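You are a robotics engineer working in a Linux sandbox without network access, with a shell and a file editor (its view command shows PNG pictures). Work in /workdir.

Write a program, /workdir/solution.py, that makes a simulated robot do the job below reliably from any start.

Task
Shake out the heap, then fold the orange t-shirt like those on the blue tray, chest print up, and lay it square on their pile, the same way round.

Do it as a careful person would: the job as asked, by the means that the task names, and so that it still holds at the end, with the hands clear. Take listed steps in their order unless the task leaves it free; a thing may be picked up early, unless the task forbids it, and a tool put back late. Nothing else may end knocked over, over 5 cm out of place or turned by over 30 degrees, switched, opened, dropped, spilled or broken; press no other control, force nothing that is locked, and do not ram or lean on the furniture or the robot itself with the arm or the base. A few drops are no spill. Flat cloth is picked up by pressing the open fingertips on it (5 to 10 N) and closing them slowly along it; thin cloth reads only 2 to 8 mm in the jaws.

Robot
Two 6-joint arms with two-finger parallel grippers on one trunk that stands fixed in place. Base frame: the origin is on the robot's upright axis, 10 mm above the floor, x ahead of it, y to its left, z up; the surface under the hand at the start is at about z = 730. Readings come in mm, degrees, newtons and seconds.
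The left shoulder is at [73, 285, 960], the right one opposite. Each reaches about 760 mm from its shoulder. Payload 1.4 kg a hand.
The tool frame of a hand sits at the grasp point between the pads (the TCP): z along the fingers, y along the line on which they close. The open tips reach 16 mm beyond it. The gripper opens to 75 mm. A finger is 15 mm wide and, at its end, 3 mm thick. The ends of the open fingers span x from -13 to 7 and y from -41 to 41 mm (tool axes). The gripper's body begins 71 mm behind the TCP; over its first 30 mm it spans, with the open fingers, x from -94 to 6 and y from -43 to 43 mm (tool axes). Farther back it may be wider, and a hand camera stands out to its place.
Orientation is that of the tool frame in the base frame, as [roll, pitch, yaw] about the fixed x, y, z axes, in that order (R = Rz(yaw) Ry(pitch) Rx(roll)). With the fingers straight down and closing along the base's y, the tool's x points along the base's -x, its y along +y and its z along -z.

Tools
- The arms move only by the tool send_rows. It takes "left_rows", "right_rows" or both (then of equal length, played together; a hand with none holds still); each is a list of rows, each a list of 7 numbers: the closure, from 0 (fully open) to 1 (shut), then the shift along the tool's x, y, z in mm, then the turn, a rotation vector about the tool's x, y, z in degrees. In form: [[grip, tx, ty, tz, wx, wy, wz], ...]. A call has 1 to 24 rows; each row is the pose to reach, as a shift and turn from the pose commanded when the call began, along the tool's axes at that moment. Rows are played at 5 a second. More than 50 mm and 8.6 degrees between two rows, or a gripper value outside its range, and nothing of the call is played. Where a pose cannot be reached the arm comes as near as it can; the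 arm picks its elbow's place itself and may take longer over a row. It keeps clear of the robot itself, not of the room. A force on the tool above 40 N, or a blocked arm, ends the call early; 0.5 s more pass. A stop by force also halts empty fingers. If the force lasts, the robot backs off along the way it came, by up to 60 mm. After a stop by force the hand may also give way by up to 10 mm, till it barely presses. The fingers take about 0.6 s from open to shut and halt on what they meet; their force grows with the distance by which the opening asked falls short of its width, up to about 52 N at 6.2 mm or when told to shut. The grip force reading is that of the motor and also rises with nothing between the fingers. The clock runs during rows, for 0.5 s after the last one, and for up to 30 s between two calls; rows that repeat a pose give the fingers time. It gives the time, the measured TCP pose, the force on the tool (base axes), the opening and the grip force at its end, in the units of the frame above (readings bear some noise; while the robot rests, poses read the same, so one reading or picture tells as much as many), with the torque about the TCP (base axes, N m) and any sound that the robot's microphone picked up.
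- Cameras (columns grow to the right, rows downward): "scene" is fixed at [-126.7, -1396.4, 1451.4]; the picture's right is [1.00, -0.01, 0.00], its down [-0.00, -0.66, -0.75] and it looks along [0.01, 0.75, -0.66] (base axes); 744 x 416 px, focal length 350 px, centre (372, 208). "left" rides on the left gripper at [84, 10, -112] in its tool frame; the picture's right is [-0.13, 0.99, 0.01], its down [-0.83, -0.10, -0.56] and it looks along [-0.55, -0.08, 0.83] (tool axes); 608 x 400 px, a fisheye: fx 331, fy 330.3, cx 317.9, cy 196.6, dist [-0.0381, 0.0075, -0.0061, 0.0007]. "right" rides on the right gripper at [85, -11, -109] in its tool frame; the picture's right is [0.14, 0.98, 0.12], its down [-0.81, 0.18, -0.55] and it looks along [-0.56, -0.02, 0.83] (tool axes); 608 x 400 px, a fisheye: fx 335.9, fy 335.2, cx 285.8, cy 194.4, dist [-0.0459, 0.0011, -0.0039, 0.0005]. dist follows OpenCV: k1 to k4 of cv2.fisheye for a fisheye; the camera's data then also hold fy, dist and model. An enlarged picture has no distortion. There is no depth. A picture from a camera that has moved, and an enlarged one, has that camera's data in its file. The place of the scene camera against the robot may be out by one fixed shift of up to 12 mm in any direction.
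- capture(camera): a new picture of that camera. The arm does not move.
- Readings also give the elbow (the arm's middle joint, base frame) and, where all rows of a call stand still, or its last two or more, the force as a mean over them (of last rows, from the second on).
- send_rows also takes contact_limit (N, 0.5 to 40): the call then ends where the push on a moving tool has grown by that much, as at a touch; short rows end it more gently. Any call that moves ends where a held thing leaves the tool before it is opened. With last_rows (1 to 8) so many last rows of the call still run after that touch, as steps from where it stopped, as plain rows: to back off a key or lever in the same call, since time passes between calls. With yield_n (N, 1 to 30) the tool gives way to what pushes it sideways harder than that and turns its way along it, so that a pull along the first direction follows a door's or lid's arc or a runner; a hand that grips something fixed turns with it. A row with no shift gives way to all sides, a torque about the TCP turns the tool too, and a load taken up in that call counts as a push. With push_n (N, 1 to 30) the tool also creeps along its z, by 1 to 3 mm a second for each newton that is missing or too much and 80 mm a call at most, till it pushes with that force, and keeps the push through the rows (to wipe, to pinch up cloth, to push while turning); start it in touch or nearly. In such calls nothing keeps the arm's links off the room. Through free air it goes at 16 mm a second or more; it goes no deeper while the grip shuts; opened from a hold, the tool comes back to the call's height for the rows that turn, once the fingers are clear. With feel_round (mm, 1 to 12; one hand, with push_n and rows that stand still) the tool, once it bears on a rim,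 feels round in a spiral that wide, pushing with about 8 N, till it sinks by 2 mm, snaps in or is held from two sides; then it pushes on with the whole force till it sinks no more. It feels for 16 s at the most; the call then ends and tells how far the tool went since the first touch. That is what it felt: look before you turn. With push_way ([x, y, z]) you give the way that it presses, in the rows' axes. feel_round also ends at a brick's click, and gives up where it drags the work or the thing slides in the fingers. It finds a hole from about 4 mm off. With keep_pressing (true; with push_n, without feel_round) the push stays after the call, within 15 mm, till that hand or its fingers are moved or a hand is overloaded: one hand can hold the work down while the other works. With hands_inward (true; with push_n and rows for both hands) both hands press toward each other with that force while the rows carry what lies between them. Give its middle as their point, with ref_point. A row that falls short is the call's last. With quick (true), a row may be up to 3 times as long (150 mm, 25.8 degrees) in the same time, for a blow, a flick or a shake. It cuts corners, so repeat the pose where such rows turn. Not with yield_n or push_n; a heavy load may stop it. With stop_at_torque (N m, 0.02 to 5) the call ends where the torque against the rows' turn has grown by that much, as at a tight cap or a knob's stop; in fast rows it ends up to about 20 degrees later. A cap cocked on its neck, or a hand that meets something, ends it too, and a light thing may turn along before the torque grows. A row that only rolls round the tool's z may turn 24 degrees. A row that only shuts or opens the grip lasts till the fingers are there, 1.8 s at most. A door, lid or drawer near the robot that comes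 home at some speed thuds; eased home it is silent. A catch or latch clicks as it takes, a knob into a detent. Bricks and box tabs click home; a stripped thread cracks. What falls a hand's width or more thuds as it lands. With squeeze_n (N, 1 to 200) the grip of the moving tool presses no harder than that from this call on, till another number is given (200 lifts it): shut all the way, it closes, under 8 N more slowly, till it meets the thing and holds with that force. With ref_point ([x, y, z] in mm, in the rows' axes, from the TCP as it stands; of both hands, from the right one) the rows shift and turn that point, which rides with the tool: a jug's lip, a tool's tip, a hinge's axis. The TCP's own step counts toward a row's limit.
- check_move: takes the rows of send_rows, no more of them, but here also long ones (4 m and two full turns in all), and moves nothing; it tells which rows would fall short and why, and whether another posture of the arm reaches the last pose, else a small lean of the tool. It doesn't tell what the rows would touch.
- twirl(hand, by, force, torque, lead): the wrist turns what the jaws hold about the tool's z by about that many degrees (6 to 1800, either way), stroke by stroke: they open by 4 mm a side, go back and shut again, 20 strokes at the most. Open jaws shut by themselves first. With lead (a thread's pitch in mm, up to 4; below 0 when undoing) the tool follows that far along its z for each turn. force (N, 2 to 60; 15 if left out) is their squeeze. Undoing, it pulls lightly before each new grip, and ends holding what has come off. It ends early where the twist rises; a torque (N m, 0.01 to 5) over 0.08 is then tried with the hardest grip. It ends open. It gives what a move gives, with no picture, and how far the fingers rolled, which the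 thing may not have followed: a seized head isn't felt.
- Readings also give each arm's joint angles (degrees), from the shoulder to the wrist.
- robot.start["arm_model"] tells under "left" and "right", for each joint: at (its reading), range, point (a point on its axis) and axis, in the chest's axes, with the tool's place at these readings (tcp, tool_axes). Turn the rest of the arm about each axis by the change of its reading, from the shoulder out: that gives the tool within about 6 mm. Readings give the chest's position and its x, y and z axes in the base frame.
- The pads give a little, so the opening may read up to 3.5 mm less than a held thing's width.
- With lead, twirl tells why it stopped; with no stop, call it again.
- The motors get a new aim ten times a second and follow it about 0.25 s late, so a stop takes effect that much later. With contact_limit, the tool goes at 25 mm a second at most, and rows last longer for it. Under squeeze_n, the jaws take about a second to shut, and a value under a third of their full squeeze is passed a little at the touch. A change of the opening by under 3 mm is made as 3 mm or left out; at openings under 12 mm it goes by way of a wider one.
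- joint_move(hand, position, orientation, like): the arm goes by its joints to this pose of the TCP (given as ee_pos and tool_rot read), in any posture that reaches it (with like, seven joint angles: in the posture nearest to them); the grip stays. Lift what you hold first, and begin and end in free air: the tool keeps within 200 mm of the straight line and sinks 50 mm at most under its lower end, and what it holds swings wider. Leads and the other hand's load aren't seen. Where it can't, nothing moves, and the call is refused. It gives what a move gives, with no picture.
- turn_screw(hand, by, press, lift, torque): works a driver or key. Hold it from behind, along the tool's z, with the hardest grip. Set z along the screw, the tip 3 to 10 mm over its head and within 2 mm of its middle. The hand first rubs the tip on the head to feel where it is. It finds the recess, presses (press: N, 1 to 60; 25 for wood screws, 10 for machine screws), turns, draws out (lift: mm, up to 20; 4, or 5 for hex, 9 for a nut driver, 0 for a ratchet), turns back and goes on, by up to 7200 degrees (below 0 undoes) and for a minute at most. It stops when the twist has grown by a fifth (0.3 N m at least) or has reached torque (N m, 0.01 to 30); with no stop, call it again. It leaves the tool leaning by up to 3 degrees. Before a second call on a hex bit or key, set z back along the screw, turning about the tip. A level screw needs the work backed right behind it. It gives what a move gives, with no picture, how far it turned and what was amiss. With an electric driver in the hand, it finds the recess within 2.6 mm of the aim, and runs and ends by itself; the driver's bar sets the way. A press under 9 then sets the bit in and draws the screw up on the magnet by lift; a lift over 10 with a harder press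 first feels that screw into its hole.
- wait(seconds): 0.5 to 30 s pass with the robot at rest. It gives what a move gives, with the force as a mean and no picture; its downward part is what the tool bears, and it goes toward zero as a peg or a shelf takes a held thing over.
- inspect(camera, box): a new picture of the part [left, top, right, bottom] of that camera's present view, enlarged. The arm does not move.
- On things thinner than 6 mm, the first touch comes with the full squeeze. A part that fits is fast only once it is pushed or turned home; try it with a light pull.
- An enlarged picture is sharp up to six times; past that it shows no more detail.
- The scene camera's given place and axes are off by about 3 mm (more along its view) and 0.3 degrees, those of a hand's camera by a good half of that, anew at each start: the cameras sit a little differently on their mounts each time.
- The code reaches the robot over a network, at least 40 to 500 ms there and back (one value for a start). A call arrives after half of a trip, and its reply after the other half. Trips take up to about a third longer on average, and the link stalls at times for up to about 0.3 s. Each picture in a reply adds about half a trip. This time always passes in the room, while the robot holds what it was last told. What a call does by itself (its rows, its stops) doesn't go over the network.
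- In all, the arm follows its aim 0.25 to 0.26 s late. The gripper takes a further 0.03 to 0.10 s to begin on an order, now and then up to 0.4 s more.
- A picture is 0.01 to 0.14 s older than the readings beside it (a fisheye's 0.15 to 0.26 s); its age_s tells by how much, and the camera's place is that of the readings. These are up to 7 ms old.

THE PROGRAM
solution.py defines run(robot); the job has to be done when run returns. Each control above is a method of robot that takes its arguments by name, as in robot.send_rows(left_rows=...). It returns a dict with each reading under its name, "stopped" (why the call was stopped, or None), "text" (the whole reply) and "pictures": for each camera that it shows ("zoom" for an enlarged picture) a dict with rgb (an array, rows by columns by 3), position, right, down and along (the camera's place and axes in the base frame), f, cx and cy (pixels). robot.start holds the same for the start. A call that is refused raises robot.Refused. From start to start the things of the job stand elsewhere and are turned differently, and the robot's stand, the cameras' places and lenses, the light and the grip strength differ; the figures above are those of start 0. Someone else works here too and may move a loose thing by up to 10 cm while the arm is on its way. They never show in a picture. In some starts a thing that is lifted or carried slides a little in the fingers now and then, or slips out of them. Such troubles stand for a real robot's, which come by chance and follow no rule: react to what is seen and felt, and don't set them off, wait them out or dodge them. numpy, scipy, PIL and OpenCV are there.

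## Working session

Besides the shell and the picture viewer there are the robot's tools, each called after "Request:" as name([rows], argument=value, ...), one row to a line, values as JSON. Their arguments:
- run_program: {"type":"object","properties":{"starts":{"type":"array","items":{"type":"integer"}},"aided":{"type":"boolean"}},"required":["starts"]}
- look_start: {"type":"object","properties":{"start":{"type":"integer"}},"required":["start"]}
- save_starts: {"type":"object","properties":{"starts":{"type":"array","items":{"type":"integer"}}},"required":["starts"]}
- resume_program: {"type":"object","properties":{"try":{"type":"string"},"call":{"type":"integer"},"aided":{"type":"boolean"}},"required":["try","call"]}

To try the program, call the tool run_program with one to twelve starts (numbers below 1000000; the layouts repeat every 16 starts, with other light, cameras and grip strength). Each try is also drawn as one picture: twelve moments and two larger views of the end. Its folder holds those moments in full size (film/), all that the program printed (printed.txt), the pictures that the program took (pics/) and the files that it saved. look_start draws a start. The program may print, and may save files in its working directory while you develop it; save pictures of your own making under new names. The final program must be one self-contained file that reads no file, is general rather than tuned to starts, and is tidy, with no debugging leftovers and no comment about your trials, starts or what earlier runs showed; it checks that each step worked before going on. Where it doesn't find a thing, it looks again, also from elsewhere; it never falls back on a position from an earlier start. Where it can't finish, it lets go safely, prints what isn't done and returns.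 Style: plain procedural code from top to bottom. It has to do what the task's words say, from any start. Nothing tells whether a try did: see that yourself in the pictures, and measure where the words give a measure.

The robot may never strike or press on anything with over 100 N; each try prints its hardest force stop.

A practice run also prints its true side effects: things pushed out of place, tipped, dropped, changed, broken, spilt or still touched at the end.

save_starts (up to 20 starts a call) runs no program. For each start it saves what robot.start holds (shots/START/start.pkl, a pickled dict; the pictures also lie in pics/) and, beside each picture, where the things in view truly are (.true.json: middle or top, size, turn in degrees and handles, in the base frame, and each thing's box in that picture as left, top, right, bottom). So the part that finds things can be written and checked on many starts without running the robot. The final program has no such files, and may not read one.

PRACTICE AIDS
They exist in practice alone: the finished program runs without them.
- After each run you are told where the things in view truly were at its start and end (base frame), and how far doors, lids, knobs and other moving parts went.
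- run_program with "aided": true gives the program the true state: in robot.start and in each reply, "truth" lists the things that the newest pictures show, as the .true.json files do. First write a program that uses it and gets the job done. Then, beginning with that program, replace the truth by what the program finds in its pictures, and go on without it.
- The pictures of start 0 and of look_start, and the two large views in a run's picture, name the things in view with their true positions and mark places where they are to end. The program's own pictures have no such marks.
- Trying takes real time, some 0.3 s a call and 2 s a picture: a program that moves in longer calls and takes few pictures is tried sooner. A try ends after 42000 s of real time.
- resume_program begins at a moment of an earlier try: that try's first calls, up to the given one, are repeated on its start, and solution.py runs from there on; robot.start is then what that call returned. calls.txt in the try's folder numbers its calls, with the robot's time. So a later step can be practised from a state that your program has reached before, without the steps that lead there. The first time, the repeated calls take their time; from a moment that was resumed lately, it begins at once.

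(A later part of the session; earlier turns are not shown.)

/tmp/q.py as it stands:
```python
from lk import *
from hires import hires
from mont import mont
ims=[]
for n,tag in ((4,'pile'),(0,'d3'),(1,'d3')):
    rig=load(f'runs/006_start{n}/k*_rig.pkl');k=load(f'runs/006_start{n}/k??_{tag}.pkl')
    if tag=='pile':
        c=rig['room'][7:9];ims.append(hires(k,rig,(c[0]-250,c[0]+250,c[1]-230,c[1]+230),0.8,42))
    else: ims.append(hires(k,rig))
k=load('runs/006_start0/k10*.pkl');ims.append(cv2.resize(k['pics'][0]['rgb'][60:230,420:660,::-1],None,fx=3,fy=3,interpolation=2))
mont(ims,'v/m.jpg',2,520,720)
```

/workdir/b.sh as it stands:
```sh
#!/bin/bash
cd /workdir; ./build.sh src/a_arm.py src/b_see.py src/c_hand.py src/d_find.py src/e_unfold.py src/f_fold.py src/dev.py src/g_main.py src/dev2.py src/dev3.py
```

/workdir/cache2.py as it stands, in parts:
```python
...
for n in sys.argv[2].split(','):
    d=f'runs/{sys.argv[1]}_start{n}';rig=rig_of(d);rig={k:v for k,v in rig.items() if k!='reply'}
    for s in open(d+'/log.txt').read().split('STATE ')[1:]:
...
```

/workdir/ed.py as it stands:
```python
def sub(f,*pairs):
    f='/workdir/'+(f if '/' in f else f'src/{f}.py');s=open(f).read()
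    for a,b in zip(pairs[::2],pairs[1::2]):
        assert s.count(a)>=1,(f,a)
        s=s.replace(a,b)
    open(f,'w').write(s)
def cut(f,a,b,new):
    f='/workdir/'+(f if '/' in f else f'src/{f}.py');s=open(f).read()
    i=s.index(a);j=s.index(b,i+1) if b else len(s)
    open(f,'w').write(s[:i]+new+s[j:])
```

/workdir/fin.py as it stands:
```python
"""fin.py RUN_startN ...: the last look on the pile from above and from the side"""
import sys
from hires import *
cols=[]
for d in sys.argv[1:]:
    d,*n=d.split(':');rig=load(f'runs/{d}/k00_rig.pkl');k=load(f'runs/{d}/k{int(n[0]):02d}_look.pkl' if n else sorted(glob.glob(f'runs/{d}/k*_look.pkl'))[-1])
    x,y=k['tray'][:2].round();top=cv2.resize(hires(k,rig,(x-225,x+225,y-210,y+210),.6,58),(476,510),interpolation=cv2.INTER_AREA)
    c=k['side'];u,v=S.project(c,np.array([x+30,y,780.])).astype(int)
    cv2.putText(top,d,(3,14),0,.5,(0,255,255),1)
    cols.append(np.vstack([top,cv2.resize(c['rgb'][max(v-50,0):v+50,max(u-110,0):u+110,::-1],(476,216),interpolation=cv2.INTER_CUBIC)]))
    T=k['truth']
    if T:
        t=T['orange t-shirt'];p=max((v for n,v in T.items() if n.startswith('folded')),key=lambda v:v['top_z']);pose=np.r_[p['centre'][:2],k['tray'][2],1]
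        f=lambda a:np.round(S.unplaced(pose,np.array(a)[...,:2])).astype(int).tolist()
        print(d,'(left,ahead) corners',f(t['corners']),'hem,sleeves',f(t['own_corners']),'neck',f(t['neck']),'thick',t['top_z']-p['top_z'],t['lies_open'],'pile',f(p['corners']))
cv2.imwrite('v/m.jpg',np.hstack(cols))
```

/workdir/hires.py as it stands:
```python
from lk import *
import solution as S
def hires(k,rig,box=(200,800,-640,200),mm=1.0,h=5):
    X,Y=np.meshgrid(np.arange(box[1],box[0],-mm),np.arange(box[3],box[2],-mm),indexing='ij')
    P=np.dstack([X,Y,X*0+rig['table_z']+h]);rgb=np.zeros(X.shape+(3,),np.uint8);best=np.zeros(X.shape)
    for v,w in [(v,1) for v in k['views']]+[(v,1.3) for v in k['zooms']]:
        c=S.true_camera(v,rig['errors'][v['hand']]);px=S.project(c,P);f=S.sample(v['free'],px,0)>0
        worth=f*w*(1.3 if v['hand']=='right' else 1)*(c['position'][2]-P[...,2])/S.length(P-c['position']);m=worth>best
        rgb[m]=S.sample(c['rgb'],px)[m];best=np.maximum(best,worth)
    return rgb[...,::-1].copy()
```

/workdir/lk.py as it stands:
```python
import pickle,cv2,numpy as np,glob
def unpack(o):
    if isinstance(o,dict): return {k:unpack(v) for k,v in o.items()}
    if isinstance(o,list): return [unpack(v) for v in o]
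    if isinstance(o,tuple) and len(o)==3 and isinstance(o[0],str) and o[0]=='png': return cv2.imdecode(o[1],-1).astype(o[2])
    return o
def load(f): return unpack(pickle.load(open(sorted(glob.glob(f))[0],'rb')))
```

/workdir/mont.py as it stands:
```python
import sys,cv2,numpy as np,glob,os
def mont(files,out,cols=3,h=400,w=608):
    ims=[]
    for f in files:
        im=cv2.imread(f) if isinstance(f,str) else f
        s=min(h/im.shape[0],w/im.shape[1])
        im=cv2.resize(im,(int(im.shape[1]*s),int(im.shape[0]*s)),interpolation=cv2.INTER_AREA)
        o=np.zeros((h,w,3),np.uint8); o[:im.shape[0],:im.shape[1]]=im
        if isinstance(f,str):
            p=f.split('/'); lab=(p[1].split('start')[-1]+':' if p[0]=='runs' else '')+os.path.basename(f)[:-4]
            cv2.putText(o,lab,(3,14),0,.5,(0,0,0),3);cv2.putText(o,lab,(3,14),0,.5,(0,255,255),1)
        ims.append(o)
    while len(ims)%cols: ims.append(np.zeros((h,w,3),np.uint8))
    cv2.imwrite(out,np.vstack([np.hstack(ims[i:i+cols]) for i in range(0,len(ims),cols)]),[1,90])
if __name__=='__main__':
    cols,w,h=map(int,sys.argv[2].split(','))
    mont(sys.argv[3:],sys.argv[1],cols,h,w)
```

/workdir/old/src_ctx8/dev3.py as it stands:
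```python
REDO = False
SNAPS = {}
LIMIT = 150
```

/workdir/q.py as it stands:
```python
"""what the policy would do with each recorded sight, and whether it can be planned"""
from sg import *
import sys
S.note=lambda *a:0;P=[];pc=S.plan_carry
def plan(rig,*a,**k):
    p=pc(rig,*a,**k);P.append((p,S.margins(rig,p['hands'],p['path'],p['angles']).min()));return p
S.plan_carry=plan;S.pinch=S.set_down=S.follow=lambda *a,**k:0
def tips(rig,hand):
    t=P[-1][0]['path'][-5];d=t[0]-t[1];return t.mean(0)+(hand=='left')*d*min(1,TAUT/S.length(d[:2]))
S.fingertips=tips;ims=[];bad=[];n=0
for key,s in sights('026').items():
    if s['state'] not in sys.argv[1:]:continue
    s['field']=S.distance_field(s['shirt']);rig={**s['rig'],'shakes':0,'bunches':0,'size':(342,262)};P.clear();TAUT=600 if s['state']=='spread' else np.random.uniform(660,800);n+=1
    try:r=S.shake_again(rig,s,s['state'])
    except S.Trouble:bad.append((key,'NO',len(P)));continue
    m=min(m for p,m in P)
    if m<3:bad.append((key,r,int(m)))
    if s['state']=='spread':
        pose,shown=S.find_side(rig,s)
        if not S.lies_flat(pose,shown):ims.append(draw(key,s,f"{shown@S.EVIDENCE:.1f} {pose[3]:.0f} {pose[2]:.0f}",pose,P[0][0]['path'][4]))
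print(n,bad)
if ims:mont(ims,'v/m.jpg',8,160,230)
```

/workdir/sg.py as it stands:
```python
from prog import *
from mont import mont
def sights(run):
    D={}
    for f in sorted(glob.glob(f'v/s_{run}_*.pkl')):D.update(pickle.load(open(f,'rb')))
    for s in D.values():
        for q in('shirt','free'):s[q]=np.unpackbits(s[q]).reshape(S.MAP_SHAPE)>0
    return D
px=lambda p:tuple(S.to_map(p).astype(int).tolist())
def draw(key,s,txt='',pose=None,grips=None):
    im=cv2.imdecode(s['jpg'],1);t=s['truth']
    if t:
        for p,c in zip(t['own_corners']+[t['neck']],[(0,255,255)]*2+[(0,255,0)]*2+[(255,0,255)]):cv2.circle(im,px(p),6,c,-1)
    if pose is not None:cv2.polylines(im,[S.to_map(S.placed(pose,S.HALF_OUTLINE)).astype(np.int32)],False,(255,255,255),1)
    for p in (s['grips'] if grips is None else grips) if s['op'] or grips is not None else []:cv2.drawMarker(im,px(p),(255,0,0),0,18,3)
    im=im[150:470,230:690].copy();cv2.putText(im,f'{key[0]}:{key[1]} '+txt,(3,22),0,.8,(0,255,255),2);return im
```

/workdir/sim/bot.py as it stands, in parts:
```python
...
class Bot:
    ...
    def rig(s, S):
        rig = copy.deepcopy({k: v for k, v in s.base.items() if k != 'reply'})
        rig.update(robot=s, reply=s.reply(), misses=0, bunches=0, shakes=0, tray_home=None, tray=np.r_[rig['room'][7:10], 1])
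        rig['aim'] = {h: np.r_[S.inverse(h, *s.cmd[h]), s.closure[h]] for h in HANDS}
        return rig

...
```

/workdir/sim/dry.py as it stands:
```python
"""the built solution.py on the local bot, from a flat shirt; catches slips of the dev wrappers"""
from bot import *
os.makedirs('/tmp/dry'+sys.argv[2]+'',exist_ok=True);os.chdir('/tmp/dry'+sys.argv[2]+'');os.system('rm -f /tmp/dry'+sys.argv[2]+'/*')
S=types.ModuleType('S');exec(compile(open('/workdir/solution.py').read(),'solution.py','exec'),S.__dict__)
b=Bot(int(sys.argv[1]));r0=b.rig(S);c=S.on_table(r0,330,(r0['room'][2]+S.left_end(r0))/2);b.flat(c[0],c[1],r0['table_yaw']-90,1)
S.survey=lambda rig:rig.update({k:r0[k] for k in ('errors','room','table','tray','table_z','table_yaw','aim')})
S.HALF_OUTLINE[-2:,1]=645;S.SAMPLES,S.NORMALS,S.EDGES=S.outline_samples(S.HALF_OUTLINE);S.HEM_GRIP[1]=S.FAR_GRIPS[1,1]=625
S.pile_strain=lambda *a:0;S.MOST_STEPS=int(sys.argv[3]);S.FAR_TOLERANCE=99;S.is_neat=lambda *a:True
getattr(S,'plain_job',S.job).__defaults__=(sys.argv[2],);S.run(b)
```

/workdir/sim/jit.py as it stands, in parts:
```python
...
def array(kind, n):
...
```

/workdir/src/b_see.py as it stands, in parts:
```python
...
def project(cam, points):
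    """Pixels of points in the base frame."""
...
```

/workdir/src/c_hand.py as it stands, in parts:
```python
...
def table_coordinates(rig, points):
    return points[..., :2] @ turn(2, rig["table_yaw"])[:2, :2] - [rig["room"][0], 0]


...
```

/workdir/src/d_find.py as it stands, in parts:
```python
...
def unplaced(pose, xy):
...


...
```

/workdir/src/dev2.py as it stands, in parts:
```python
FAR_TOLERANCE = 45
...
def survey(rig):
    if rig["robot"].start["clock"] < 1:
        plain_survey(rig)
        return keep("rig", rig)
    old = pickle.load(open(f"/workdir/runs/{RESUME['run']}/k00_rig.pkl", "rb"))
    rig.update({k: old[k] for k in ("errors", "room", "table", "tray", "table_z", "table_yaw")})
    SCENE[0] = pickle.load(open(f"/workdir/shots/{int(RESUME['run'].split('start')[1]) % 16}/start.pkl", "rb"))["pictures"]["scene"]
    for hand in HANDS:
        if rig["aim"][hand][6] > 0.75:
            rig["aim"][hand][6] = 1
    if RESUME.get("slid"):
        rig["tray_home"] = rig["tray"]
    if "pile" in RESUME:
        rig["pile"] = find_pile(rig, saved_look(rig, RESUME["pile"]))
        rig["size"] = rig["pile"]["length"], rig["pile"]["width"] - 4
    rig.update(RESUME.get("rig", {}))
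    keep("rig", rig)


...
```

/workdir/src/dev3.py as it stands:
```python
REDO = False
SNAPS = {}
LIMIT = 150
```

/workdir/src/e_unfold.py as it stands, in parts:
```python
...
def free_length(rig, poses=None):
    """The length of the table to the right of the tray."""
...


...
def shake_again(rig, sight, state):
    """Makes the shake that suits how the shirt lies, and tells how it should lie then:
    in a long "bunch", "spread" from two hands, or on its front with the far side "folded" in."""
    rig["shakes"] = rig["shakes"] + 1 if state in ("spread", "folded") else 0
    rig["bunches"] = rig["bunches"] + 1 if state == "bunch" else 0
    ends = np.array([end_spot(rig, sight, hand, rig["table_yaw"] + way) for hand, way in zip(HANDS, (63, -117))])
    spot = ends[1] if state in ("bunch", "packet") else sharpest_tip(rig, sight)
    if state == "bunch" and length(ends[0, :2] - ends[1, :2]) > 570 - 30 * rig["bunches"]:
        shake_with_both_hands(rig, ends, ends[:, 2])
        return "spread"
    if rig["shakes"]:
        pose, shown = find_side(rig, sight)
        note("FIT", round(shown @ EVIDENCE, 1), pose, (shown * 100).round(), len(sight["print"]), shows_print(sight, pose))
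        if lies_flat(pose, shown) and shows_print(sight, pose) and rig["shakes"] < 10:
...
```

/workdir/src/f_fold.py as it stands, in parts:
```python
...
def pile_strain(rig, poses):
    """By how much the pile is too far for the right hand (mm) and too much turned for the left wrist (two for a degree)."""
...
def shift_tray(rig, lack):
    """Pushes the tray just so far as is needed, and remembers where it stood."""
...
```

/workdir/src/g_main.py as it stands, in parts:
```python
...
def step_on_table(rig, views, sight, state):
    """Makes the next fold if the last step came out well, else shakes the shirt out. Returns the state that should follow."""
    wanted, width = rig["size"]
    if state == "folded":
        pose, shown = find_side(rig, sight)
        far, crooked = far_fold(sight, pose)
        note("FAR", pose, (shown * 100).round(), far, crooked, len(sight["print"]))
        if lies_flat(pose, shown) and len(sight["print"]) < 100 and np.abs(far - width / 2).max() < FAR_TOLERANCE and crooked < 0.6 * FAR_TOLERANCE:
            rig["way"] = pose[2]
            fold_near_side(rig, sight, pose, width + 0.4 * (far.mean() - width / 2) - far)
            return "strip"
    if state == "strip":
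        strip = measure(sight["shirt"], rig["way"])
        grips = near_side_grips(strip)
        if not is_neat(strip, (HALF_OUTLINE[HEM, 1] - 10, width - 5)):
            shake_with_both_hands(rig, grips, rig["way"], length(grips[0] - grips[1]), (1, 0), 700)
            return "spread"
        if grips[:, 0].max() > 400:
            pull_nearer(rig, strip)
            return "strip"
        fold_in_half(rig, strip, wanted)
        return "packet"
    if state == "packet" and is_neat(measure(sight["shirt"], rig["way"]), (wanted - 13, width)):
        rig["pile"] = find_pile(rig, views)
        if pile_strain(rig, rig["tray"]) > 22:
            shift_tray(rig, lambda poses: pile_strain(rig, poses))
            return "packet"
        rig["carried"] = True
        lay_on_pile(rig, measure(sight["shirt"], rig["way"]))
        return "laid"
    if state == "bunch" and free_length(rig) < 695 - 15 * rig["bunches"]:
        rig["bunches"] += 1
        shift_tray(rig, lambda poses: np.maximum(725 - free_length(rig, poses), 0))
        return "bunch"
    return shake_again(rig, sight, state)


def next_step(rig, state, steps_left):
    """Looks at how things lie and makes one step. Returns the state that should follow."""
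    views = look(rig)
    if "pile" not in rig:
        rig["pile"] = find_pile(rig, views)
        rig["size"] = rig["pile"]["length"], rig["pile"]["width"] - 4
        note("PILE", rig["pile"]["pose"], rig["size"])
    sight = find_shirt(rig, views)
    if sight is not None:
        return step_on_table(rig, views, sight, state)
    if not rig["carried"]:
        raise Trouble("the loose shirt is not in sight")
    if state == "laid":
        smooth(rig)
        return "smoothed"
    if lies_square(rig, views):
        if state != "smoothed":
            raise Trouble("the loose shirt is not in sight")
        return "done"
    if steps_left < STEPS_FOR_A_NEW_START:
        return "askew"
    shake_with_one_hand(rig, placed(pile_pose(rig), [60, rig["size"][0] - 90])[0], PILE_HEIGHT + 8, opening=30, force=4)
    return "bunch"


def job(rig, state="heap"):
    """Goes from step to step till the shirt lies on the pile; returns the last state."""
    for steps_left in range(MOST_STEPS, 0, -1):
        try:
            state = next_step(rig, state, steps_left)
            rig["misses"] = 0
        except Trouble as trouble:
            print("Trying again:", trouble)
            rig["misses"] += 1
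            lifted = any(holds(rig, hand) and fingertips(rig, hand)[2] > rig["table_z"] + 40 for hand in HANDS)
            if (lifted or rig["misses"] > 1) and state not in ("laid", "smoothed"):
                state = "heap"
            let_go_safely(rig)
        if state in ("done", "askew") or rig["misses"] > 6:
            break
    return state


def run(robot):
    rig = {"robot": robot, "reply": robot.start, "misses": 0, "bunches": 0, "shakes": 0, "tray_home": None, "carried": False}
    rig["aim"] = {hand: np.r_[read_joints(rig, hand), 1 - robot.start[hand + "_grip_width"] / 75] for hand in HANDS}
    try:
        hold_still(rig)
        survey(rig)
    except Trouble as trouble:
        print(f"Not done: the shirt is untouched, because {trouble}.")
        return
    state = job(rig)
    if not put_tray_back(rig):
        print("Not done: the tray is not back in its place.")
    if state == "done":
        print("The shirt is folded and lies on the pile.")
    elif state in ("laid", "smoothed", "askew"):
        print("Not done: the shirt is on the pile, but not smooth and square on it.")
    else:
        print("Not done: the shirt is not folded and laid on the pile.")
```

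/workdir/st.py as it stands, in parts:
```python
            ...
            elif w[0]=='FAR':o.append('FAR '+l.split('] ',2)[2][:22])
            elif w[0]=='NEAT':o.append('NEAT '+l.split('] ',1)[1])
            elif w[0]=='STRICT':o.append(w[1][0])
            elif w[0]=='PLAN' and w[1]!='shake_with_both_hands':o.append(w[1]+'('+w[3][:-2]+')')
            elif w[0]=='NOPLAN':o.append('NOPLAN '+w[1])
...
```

```bash
cd /workdir && export OMP_NUM_THREADS=1 && python - <<'E'
from ed import *
sub('g_main','''        if pile_strain(rig, rig["tray"]) > 22:
            shift_tray(rig, lambda poses: pile_strain(rig, poses))
''','''        if pile_strain(rig, rig["tray"]) > 22 + 6 * rig["repeats"]:
            taken = table_coordinates(rig, sight["rim"])[:, 1].max() - rig["room"][2] + 20
            shift_tray(rig, lambda poses: pile_strain(rig, poses) + 3 * np.maximum(taken - free_length(rig, poses), 0))
''','''695 - 15 * rig["bunches"]:
        rig["bunches"] += 1
''','''695 - 15 * rig["repeats"]:
''','''            state = next_step(rig, state, steps_left)
            rig["misses"] = 0
''','''            before, state = state, next_step(rig, state, steps_left)
            rig.update(misses=0, repeats=rig["repeats"] + 1 if state == before else 0)
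''','"bunches": 0','"repeats": 0','< FAR_TOLERANCE and crooked < 0.6 * FAR_TOLERANCE','< 18 and crooked < 14')
sub('e_unfold','''    rig["bunches"] = rig["bunches"] + 1 if state == "bunch" else 0
''','','rig["bunches"]','rig["repeats"]')
cut('dev2','FAR_TOLERANCE','def next_step','''plain_next_step, plain_run, plain_survey, plain_job = next_step, run, survey, job


''')
sub('q.py',"'bunches'","'repeats'")
sub('sim/dry.py','S.pile_strain=lambda *a:0;','')
sub('dev3','LIMIT = 150','LIMIT = 125')
E
./b.sh; cd sim; timeout 560 python dry.py 4 spread 6 > /tmp/d1.txt 2>&1 & cd /workdir/sim; timeout 560 python dry.py 7 heap 4 > /tmp/d2.txt 2>&1; wait; tail -n 3 /tmp/d1.txt /tmp/d2.txt; grep "^STATE\|^PLAN" /tmp/dryspread/log.txt /tmp/dryheap/log.txt -h | cut -d' ' -f2 | tr '\n' ' '
```

```text
==> /tmp/d1.txt <==
Not done: the shirt is not folded and laid on the pile.

==> /tmp/d2.txt <==
Not done: the shirt is not folded and laid on the pile.
spread lift_and_stretch shake_with_both_hands folded lift_and_stretch shake_with_both_hands spread lift_and_stretch shake_with_both_hands folded lift_and_stretch shake_with_both_hands spread lift_and_stretch shake_with_both_hands folded lift_and_stretch shake_with_both_hands heap shake_with_one_hand bunch lift_and_stretch shake_with_both_hands spread lift_and_stretch shake_with_both_hands spread lift_and_stretch shake_with_both_hands Traceback (most recent call last):
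  File "<stdin>", line 21, in <module>
  File "/workdir/ed.py", line 2, in sub
    f='/workdir/'+(f if '/' in f else f'src/{f}.py');s=open(f).read()
                                                       ~~~~^^^
FileNotFoundError: [Errno 2] No such file or directory: '/workdir/src/q.py.py'
```

```bash
cd /workdir && sed -i "s/'bunches'/'repeats'/" q.py && sed -i 's/LIMIT = 150/LIMIT = 125/' src/dev3.py && ./b.sh && grep -n "bunches\|FAR_TOL\|pile_distance\|look_at_table\|pointedness" solution.py; python -m pyflakes solution.py 2>&1 | head -5; tail -n 4 solution.py
```

```text
python3.13: No module named pyflakes
    return o
REDO = False
SNAPS = {}
LIMIT = 125
```

Request:
run_program(starts=[12,13,14,15,0,7,9,10,1,2,3,6], aided=true)

```text
start 12: the simulator could not run this start; take another

start 13: the simulator could not run this start; take another

start 14: the program ran to its end; ended at 455 s after 274 calls; force stops 0; side effects: none; picture: runs/027_start14/film.png
truly, at the start (base frame, mm): orange t-shirt middle [407.0, -334.0, 788.0], its own corners (two of the hem, then the upper outer ends) [[433.0, -441.0, 759.0], [405.0, -335.0, 751.0], [466.0, -229.0, 751.0], [357.0, -420.0, 751.0]], the middle of its top edge [444.0, -218.0, 771.0], 13% lying open; folded orange t-shirt middle [523.0, 366.0, 782.0]; folded orange t-shirt middle [517.0, 361.0, 763.0]; shirt tray middle [523.0, 362.0, 756.0], turned -98.0 degrees
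truly, at the end (base frame, mm): orange t-shirt middle [496.0, 360.0, 798.0], its own corners (two of the hem, then the upper outer ends) [[681.0, 449.0, 806.0], [651.0, 265.0, 804.0], [560.0, 415.0, 798.0], [540.0, 295.0, 797.0]], the middle of its top edge [655.0, 350.0, 801.0], 27% lying open; folded orange t-shirt middle [522.0, 358.0, 779.0]; folded orange t-shirt middle [516.0, 353.0, 762.0]; shirt tray middle [522.0, 354.0, 756.0], turned -97.0 degrees
Not done: the shirt is on the pile, but not smooth and square on it.

start 15: the simulator could not run this start; take another

start 0: the simulator could not run this start; take another

start 7: the simulator could not run this start; take another

start 9: the simulator could not run this start; take another

start 10: the simulator could not run this start; take another

start 1: the simulator could not run this start; take another

start 2: the simulator could not run this start; take another

start 3: the simulator could not run this start; take another

start 6: the simulator could not run this start; take another
```

```bash
cd /workdir && ls -d runs/027* && for d in runs/027*; do echo $d $(ls $d | wc -l) $(du -sm $d | cut -f1)MB; done; df -h /workdir /tmp | cat; free -m; uptime; export OMP_NUM_THREADS=1; python st.py 027 14; python fin.py 027_start14
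```

```text
runs/027_start0
runs/027_start1
runs/027_start10
runs/027_start12
runs/027_start13
runs/027_start14
runs/027_start15
runs/027_start2
runs/027_start3
runs/027_start6
runs/027_start7
runs/027_start9
runs/027_start0 19 94MB
runs/027_start1 18 90MB
runs/027_start10 19 85MB
runs/027_start12 20 94MB
runs/027_start13 21 105MB
runs/027_start14 22 113MB
runs/027_start15 18 78MB
runs/027_start2 22 115MB
runs/027_start3 22 101MB
runs/027_start6 18 80MB
runs/027_start7 19 104MB
runs/027_start9 20 88MB
Filesystem      Size  Used Avail Use% Mounted on
/dev/vda        252G  7.5G   74G  10% /
/dev/vda        252G  7.5G   74G  10% /
               total        used        free      shared  buff/cache   available
Mem:            3984         362        3490          13         378        3621
Swap:              0           0           0
 20:54:47 up 14:03,  0 users,  load average: 0.14, 0.33, 0.24
== start 14
1 heap @32 shake_with_one_hand(8) |7m
2 bunch @49 shake_with_one_hand(6) |13m
3 bunch @66 lift_and_stretch(8) |18m
4 spread @84 FIT 6.5 h101.7 1 0 F lift_and_stretch(7) |22m
5 spread @102 FIT 7.1 h90.3 1 857 T lift_and_stretch(9) |27m
6 folded @120 FAR [135.6 120.7] 5.497297 fold_near_side(12) |31m
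7 strip @136 NEAT 669 257 1.02 [-130 -129 -129 -128 -129 -128 -129 -129 -130 -131 -132 -127 -129 -128 -125 129 128 128 129 128 129 130 131 129 130 129 130 130 127 124] pull_nearer(10) |34m
8 strip @152 NEAT 664 257 1.011 [-131 -131 -129 -129 -127 -126 -127 -126 -126 -131 -131 -132 -128 -125 -123 122 128 128 127 128 129 132 131 130 130 130 129 129 125 116] fold_in_half(4) |39m
9 packet @169 NEAT 340 264 1.051 [-132 -130 -129 -129 -136 -138 127 127 131 135 137 136] push_tray(7) |40m
10 packet @186 NEAT 339 264 1.053 [-132 -129 -129 -129 -137 -139 127 127 131 135 138 138] lay_on_pile(1) |45m
11 laid @203 smooth(8) |48m
12 smoothed @219 SQUARE [12.7 16.9 1.6 10.4] [6.5 26.6] 0.9 908 835 [45.2 8.6] [44.4 8 ] END askew push_tray(10) |51mTraceback (most recent call last):
  File "/workdir/fin.py", line 10, in <module>
    cols.append(np.vstack([top,cv2.resize(c['rgb'][max(v-50,0):v+50,max(u-110,0):u+110,::-1],(476,216),interpolation=cv2.INTER_CUBIC)]))
                               ~~~~~~~~~~^^^^^^^^^^^^^^^^^^^^^^^^^^^^^^^^^^^^^^^^^^^^^^^^^^^^^^^^^^^^^^^^^^^^^^^^^^^^^^^^^^^^^^^^^^^^
cv2.error: OpenCV(4.12.0) /io/opencv/modules/imgproc/src/resize.cpp:4208: error: (-215:Assertion failed) !ssize.empty() in function 'resize'
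```

View /workdir/v/m.jpg

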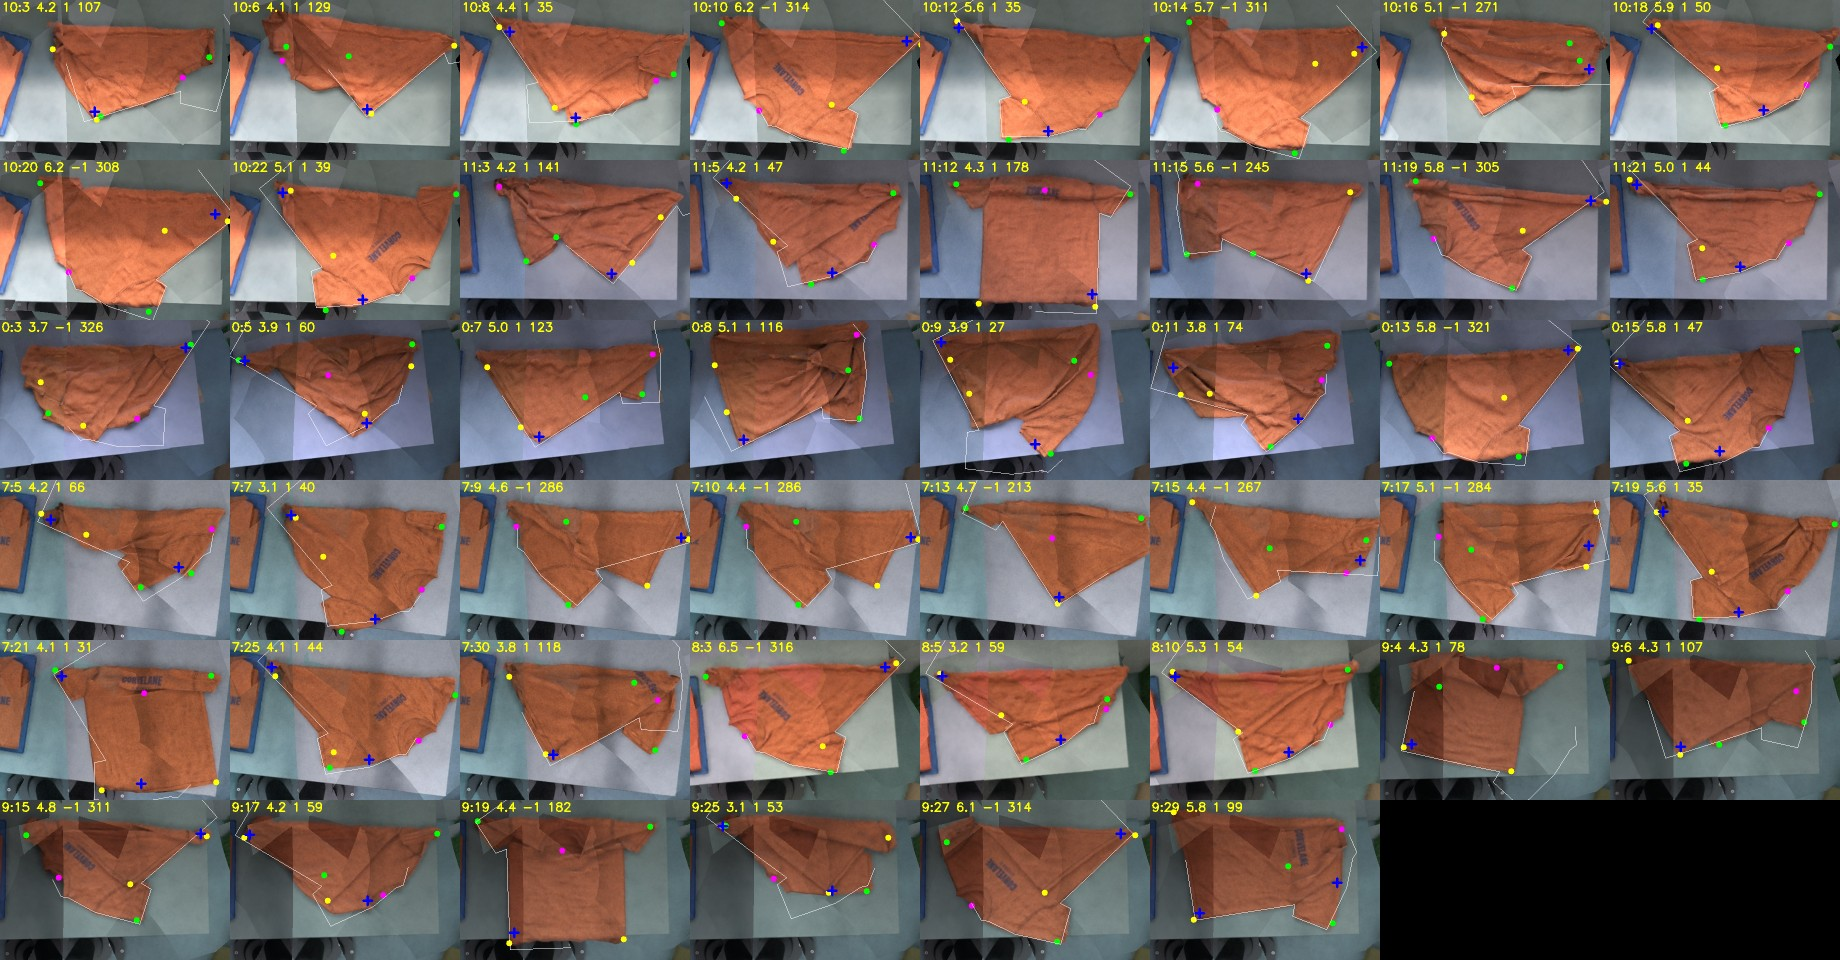

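```bash
cd /workdir && sed -i "s/o.append('NEAT '+l.split('] ',1)\[1\])/o.append('NEAT '+l.split('] ',1)[1].split('[')[0]+'%d..%d'%(lambda v:(min(v),max(v)))([abs(int(x)) for x in l.split('[')[-1].strip(']').split()]))/; s/o.append(w\[1\]+'('+w\[3\]\[:-2\]+')')/o.append(w[1].replace('shake_with_','').replace('lift_and_stretch','both')+('('+w[3][:-2]+')')*(float(w[3])<0))/" st.py; python st.py 027 12,13,15,0,7,9,10,1,2,3,6; ls -l --time-style=full-iso runs/027_*/log.txt | awk '{print $7,$9}' | cut -c1-8,19- | tr '\n' ' '; ls runs/027_start13; cat runs/027_start*/printed.txt | sort | uniq -c | cut -c1-200
```

```text
== start 12
1 heap @32 one_hand |6m
2 bunch @49 both TROUBLE a move ended early (stopped in row 8 (left hand): the held thing left the tool; th let_go_safely |13m
3 heap @71 one_hand |19m
4 bunch @88 both |24m
5 spread @107 FIT 6.1 h314.8 -1 0 F one_hand |28m
6 bunch @124 both |33m
7 spread @143 FIT 4.0 h33.6 1 639 F both |38m
8 spread @161 FIT 4.8 h73.6 1 0 F both |41m
9 spread @180 FIT 7.0 h93.8 1 368 T both |45m
10 folded @199 FAR [141.8 126.2] 3.647021 fold_near_side |48m
11 strip @215 NEAT 667 258 1.013 115..133 pull_nearer |50m
12 strip @231 NEAT 666 256 1.014 117..134 fold_in_half |54m
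13 packet @248 NEAT 341 256 1.05 126..135 push_tray |55m
14 packet @265 NEAT 341 256 1.049 125..135 lay_on_pile |59m
15 laid @282 smooth |61m
== start 13
1 heap @32 one_hand |4m
2 bunch @49 both |10m
3 spread @67 FIT 5.8 h74.8 1 0 F both |15m
4 spread @86 FIT 4.5 h277.5 -1 0 F one_hand |20m
5 bunch @103 both |24m
6 spread @121 FIT 5.4 h258.5 -1 0 F one_hand |28m
7 bunch @138 both |33m
8 spread @156 FIT 5.4 h44.8 1 951 T both |38m
9 spread @174 FIT 4.8 h103.6 1 0 F one_hand |41m
10 bunch @191 both |46m
11 spread @210 FIT 3.0 h287.2 -1 0 F one_hand |49m
12 bunch @227 both TROUBLE the fingers caught nothing |51m
13 bunch @244 one_hand |54m
14 bunch @261 both |58m
15 spread @279 FIT 4.6 h113.4 1 9 F one_hand |61m
16 bunch @296 one_hand |62m
== start 15
1 heap @32 one_hand |6m
2 bunch @49 both |13m
3 spread @67 FIT 2.6 h60 1 0 F one_hand |17m
4 bunch @84 both |24m
5 spread @102 FIT 3.6 h268.9 -1 0 F one_hand |29m
6 bunch @119 one_hand |35m
7 bunch @136 both |40m
8 spread @154 FIT 6.5 h312.6 -1 718 T one_hand |45m
9 bunch @171 both |50m
10 spread @189 FIT 4.3 h289.5 -1 0 F one_hand |53m
11 bunch @206 both |58m
12 spread @224 FIT 4.4 h180.4 1 0 F one_hand |61m
13 bunch @241 one_hand |62m
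== start 0
1 heap @32 one_hand |7m
2 bunch @49 one_hand |12m
3 bunch @66 both |17m
4 spread @85 FIT 3.4 h132.9 1 0 F one_hand |21m
5 bunch @102 both |27m
6 spread @120 FIT 4.1 h179 -1 885 T one_hand |30m
7 bunch @137 both |35m
8 spread @155 FIT 3.6 h62 1 0 F both(-5) |40m
9 spread @174 FIT 3.1 h52.1 1 0 F both |45m
10 spread @193 FIT 3.0 h51.5 1 0 F both(-4) |50m
11 spread @211 FIT 6.0 h95.9 1 233 T one_hand |52m
12 bunch @228 both |56m
13 spread @247 FIT 5.4 h43.3 1 988 T both(-2) |60m
14 spread @265 FIT 6.4 h89.4 1 0 F both |61m
== start 7
1 heap @32 one_hand |7m
2 bunch @49 one_hand |10m
3 bunch @66 both |17m
4 spread @84 FIT 4.8 h42.5 1 3 F both |23m
5 spread @102 FIT 6.4 h79.9 1 622 T both TROUBLE a move ended early (stopped in row 1 (left hand): the held thing left the tool; th let_go_safely |29m
6 heap @125 one_hand |34m
7 bunch @142 one_hand |38m
8 bunch @159 both |42m
9 spread @177 FIT 4.1 h149.6 1 49 F one_hand |46m
10 bunch @194 one_hand |50m
11 bunch @211 one_hand |53m
12 bunch @228 both |57m
13 spread @247 FIT 5.1 h42.7 1 866 T both |60m
14 spread @265 FIT 5.6 h78.1 1 15 F both |61m
== start 9
1 heap @32 one_hand |7m
2 bunch @49 both |13m
3 spread @68 FIT 3.2 h108.9 1 0 F one_hand |18m
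4 bunch @85 both |24m
5 spread @103 FIT 4.5 h310.3 -1 0 F one_hand |27m
6 bunch @120 both |32m
7 spread @138 FIT 5.3 h30.9 1 944 T both |37m
8 spread @156 FIT 4.2 h112.8 1 0 F one_hand |39m
9 bunch @173 both |44m
10 spread @191 FIT 4.0 h55 1 0 F both |47m
11 spread @209 FIT 4.7 h93 1 942 T one_hand |50m
12 bunch @226 both |55m
13 spread @244 FIT 4.5 h46.9 1 563 F both |59m
14 spread @262 FIT 5.1 h92.1 1 0 F one_hand |61m
15 bunch @279 both |62m
== start 10
1 heap @32 one_hand |4m
2 bunch @49 one_hand |9m
3 bunch @66 one_hand |14m
4 bunch @83 both |20m
5 spread @102 FIT 3.2 h205.2 -1 0 F one_hand |25m
6 bunch @119 both |30m
7 spread @137 FIT 4.4 h52.6 1 210 F both |35m
8 spread @156 FIT 3.3 h45.7 1 0 F both |39m
9 spread @175 FIT 4.9 h51.2 1 706 T both |43m
10 spread @194 FIT 3.5 h215.9 -1 0 F one_hand |47m
11 bunch @211 both |53m
12 spread @230 FIT 6.0 h319.5 -1 0 F one_hand |56m
13 bunch @247 both |60m
14 spread @265 FIT 5.4 h277.5 -1 0 F one_hand |61m
== start 1
1 heap @32 one_hand |5m
2 bunch @49 one_hand |10m
3 bunch @66 both |16m
4 spread @84 FIT 4.2 h180.5 1 0 F one_hand |20m
5 bunch @101 both |27m
6 spread @119 FIT 4.7 h300.1 -1 0 F one_hand |33m
7 bunch @136 one_hand |37m
8 bunch @153 one_hand |40m
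9 bunch @170 both |45m
10 spread @189 FIT 6.0 h240.1 -1 0 F one_hand |48m
11 bunch @206 both |53m
12 spread @225 FIT 5.6 h38 1 0 F both |57m
13 spread @244 FIT 6.4 h93.4 1 797 T both TROUBLE a move ended early (stopped in row 1 (left hand): the held thing left the tool; th let_go_safely |61m
== start 2
1 heap @32 one_hand |7m
2 bunch @49 both |11m
3 spread @68 FIT 6.0 h323 -1 921 T one_hand |15m
4 bunch @85 both |20m
5 spread @103 FIT 4.4 h127.1 1 0 F one_hand |24m
6 bunch @120 both |30m
7 spread @139 FIT 6.0 h45 1 896 T both |35m
8 spread @157 FIT 6.3 h89.5 1 0 F both |39m
9 spread @176 FIT 7.2 h90.7 1 817 T both |42m
10 folded @194 FAR [135.6 128.3] 7.908052 fold_near_side |45m
11 strip @210 NEAT 664 257 1.016 112..136 pull_nearer |48m
12 strip @226 NEAT 656 259 1.02 123..134 fold_in_half |52m
13 packet @243 NEAT 329 270 1.02 133..137 push_tray |53m
14 packet @260 NEAT 325 272 1.013 133..138 lay_on_pile |58m
15 laid @277 smooth |60m
16 smoothed @293 SQUARE [8.1 30.5 15.5 4.2] [-8 -11.8] 1.7 928 933 [44.5 8.7] [44.9 8.1] END askew push_tray |62m
== start 3
1 heap @32 one_hand |5m
2 bunch @49 one_hand |9m
3 bunch @66 both |13m
4 spread @84 FIT 4.2 h316 -1 744 T one_hand |18m
5 bunch @101 both TROUBLE a move ended early (stopped in row 1 (left hand): the held thing left the tool; th let_go_safely |25m
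6 heap @124 one_hand |31m
7 bunch @141 both |36m
8 spread @159 FIT 5.1 h67.6 1 0 F both |40m
9 spread @178 FIT 6.2 h92 1 828 T both |43m
10 folded @196 FAR [136.2 138.8] 4.026601 fold_near_side |47m
11 strip @212 NEAT 673 258 1.021 123..133 pull_nearer |50m
12 strip @228 NEAT 666 258 1.019 118..132 fold_in_half |53m
13 packet @245 NEAT 328 274 1.013 127..140 push_tray |53m
14 packet @262 NEAT 328 272 1.024 129..138 lay_on_pile |58m
15 laid @279 smooth |61m
16 smoothed @295 SQUARE [9.9 23.1 1.5 15.7] [1.8 15.6] 3.3 961 942 [44.9 8.8] [44.7 8.1] END done push_tray |62m
== start 6
1 heap @32 one_hand |5m
2 bunch @49 both |10m
3 spread @67 FIT 3.0 h109.1 1 0 F one_hand |16m
4 bunch @84 both |21m
5 spread @102 FIT 5.5 h309.1 -1 0 F one_hand |25m
6 bunch @119 both TROUBLE a move ended early (stopped in row 1 (left hand): the held thing left the tool; th let_go_safely |36m
7 heap @142 one_hand |41m
8 bunch @159 both |46m
9 spread @177 FIT 5.6 h40.7 1 1035 T both |51m
10 spread @195 FIT 6.6 h89.6 1 0 F both |55m
11 spread @214 FIT 7.0 h91.8 1 665 T both |59m
12 folded @232 FAR [134 125.5] 3.89010257 fold_near_side |62m
13 strip @248 NEAT 669 254 1.018 112..136 pull_nearer |62m
20:51:19 runs/027_start0/log.txt 20:50:56 runs/027_start1/log.txt 20:50:49 runs/027_start10/log.txt 20:50:59 runs/027_start12/log.txt 20:51:05 runs/027_start13/log.txt 20:40:24 runs/027_start14/log.txt 20:51:28 runs/027_start15/log.txt 20:51:40 runs/027_start2/log.txt 20:51:26 runs/027_start3/log.txt 20:51:29 runs/027_start6/log.txt 20:50:18 runs/027_start7/log.txt 20:51:31 runs/027_start9/log.txt k00_rig.pkl
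k01_look.pkl
k02_look.pkl
k03_look.pkl
k04_look.pkl
k05_look.pkl
k06_look.pkl
k07_look.pkl
k08_look.pkl
k09_look.pkl
k10_look.pkl
k11_look.pkl
k12_look.pkl
k13_look.pkl
k14_look.pkl
k15_look.pkl
k16_look.pkl
log.txt
pics
printed.txt
solution.py
      1 Not done: the shirt is on the pile, but not smooth and square on it.
      4 Trying again: a move ended early (stopped in row 1 (left hand): the held thing left the tool; the commanded pose is now the measured one)
      1 Trying again: a move ended early (stopped in row 8 (left hand): the held thing left the tool; the commanded pose is now the measured one)
      1 Trying again: the fingers caught nothing
```

```bash
cd /workdir && export OMP_NUM_THREADS=1 && cat > fin.py <<'E'
"""fin.py RUN starts: the look after smoothing, from above and from the side"""
import sys,re
from hires import *
from mont import mont
cols=[]
for n in sys.argv[2].split(','):
  n,*want=n.split(':');d=f'runs/{sys.argv[1]}_start{n}';rig=load(d+'/k00_rig.pkl');log=open(d+'/log.txt').read()
  for i in want or re.findall(r'STATE smoothed(?:(?!STATE).)*?LOOK (\d+)',log,re.S):
    k=load(f'{d}/k{int(i):02d}_look.pkl');k['views']=[v for v in k['views'] if v['hand']=='left']
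    x,y=k['tray'][:2].round();top=cv2.resize(hires(k,rig,(x-225,x+225,y-200,y+200),.6,56),(360,405),interpolation=cv2.INTER_AREA)
    c=k['side'];u,v=S.project(c,np.array([x+10,y,rig['table_z']+45]))
    cv2.putText(top,f'{n}:{i}',(3,14),0,.5,(0,255,255),1)
    cols.append(np.vstack([top,cv2.resize(cv2.getRectSubPix(c['rgb'][...,::-1].copy(),(230,90),(u,v)),(360,141),interpolation=cv2.INTER_CUBIC)]))
    T=k['truth']
    if T:
        t=T['orange t-shirt'];p=max((v for n,v in T.items() if n.startswith('folded')),key=lambda v:v['top_z']);pose=np.r_[p['centre'][:2],k['tray'][2],1]
        f=lambda a,o=0:' '.join('%d,%d'%tuple(x) for x in (sorted(S.unplaced(pose,np.array(a)[...,:2]).round(),key=lambda p:(p[1]<0,p[0]<0)) if o else S.unplaced(pose,np.array(a)[...,:2]).round()))
        print(f'{n}:{i} corners(left,ahead)',f(t['corners'],1),'| hem,sleeves',f(t['own_corners']),'| neck',f(t['neck']),'| thick',t['top_z']-p['top_z'],'| pile',f(p['corners'],1))
mont(cols,'v/m.jpg',min(len(cols),6 if len(cols)>10 else 5 if len(cols)>8 or len(cols)==5 else 4),*((470,310) if len(cols)>10 else (546,360)))
E
python fin.py 027 14,2,3,12:15; for s in 12 7 1 3 6; do grep -B3 -m1 "held thing left" runs/027_start$s/log.txt | sed 's/stopped in row \([0-9]*\).*measured one/SLIP\1/' | tr -s ' ' | cut -c1-190; echo; done
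```

```text
14:12 corners(left,ahead) 131,146 -153,132 119,-180 -137,-171 | hem,sleeves 108,149 -78,138 62,31 -60,26 | neck 8,134 | thick 46.0 | pile 147,133 -115,161 138,-161 -139,-180
2:16 corners(left,ahead) 132,164 -120,146 128,-165 -155,-158 | hem,sleeves 92,125 -148,93 0,77 -36,50 | neck 13,165 | thick 34.0 | pile 149,130 -113,163 134,-164 -144,-177
3:16 corners(left,ahead) 123,144 -161,117 130,-176 -135,-182 | hem,sleeves 109,139 -89,129 47,39 -11,41 | neck -1,145 | thick 28.0 | pile 146,133 -115,160 138,-162 -139,-181
12:15 corners(left,ahead) 130,131 -120,146 99,-191 -134,-144 | hem,sleeves 94,147 -39,132 75,25 -36,33 | neck 13,139 | thick 67.0 | pile 145,132 -138,135 136,-160 -139,-180
PLAN lift_and_stretch 17 8.0 4 0 [ 572. 90. 746. 388. -510. 746.] [45.6 21.3 -0.1 72.7 -2.9 -0. ] [ 330.9 155.7 1326. 333.9 -609.3 1326. ] [ 80.3 -6.4 -61.2 79.4 -20.1 -60.1]
[90.1 +6.0 w3/408] send_rows n14 Q l: [557. 93.7 934.6] F[-2.2 0.4 -1.2] g49.8/0.1 r: [ 393. -521.3 939.9] F[ 3.4 -1. 1.2] g50.3/0.1
[98.3 +8.2 w158/566] send_rows n13 Q l: [569.5 89.1 769.4] F[-1.9 1.1 7.6] g5.9/9.4 r: [ 390.6 -517.8 766.5] F[ 0.3 -0.2 6.1] g6.3/21.3
[101.5 +3.2 w65/631] send_rows n8 Q SLIP8 l: [ 317. 161.1 1345.2] F[0.1 0.8 0. ] g0.0/43.2 r: [ 313.1 -606.8 1326.1] F[0.5 0.1 0. ] g4.5/55.9

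[199.0 +6.7 w3/1420] send_rows n15 Q l: [448.9 75.9 919.6] F[-0.6 0.3 -0.4] g50.0/0.0 r: [ 370. -511.2 921.2] F[ 0.6 -0.1 1. ] g49.6/0.1
[207.2 +8.2 w127/1548] send_rows n13 Q l: [460.4 75.5 747.9] F[0.1 0.2 7.4] g3.7/9.1 r: [ 357.7 -507.5 751.7] F[-0.9 1.2 6.8] g4.1/14.5
[209.5 +2.3 w44/1591] send_rows n8 Q l: [ 356.9 111.1 1341.8] F[ 0.3 -5.9 4.3] g3.7/8.0 r: [ 276.6 -536.3 1316.2] F[ 1.4 3.1 -1.2] g3.7/13.1
[211.2 +1.7 w24/1615] send_rows n1 SLIP1 l: [ 363.5 162.1 1351.3] F[ 0.6 -0.1 0.5] g0.0/44.8 r: [ 267.8 -589.3 1316.5] F[-2. 0.6 -3.8] g3.7/13.1

[446.2 +5.8 w3/3486] send_rows n15 Q l: [394.2 28.1 932.2] F[-0.8 -0.7 0.9] g49.8/0.0 r: [ 431.6 -556.4 923.3] F[ 2.8 -0.9 1.1] g49.8/0.1
[454.2 +8.0 w89/3575] send_rows n13 Q l: [390.9 29. 759.6] F[ 1.3 -0.2 6.2] g4.6/7.6 r: [ 432.8 -557.4 754.2] F[0.9 0.8 7.4] g4.2/12.8
[456.5 +2.3 w30/3605] send_rows n8 Q l: [ 330.5 118.8 1378.3] F[-0.3 -3.7 0.7] g4.2/6.0 r: [ 334.8 -528. 1326.8] F[2.4 2.2 5.1] g4.0/11.6
[458.2 +1.7 w18/3623] send_rows n1 SLIP1 l: [ 329.8 171.7 1386.7] F[-0.5 0.1 0.5] g0.0/40.6 r: [ 334.7 -580.4 1314.1] F[-0.2 -0.9 0.2] g4.2/12.2

[173.7 +5.2 w3/1126] send_rows n13 Q l: [558. 135.9 911.4] F[-0.9 0. -0.6] g50.4/0.0 r: [ 429.8 -460.2 916.7] F[ 4.3 -0.7 0.4] g50.2/0.1
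[181.8 +8.1 w145/1272] send_rows n13 Q l: [582.3 126.1 749. ] F[ 0.7 -0.5 5.7] g6.5/10.0 r: [ 423.1 -457.8 747.3] F[0.7 0.4 9. ] g4.9/11.3
[184.3 +2.5 w41/1313] send_rows n8 Q l: [ 333.6 166.4 1305.5] F[ 0.5 -1.3 -5.2] g6.2/7.5 r: [ 425.3 -555.3 1294.3] F[1.4 2.4 3. ] g4.4/9.0
[186.4 +2.1 w29/1342] send_rows n1 SLIP1 l: [ 327.6 215.3 1310.5] F[0. 0.4 0.5] g0.0/36.2 r: [ 420.4 -605.4 1284.7] F[-0.6 0.5 -0.7] g4.7/9.0

[274.0 +7.3 w3/1560] send_rows n14 Q l: [581.3 138.1 915.2] F[0. 0.3 0.5] g50.0/0.0 r: [ 555. -479. 940.] F[ 2.9 -0.5 0.2] g49.7/0.0
[282.4 +8.4 w388/1948] send_rows n13 Q l: [606.6 125.5 755.7] F[-0.7 -0.7 7.2] g4.5/10.0 r: [ 578.2 -483. 769.9] F[-0.4 0.7 6.5] g5.2/8.0
[284.9 +2.5 w83/2031] send_rows n8 Q l: [ 328.6 160.4 1304.2] F[ 0.1 -5.5 -2.6] g3.8/7.3 r: [ 366.7 -568. 1341.5] F[-1.5 5.5 -7.6] g3.1/57.8
[286.4 +1.5 w20/2051] send_rows n1 SLIP1 l: [ 327.2 213.1 1312.1] F[ 0.4 0.2 -0.5] g0.0/45.0 r: [ 369.2 -621.9 1338.6] F[ 0.6 0. -0.9] g3.1/57.8
```

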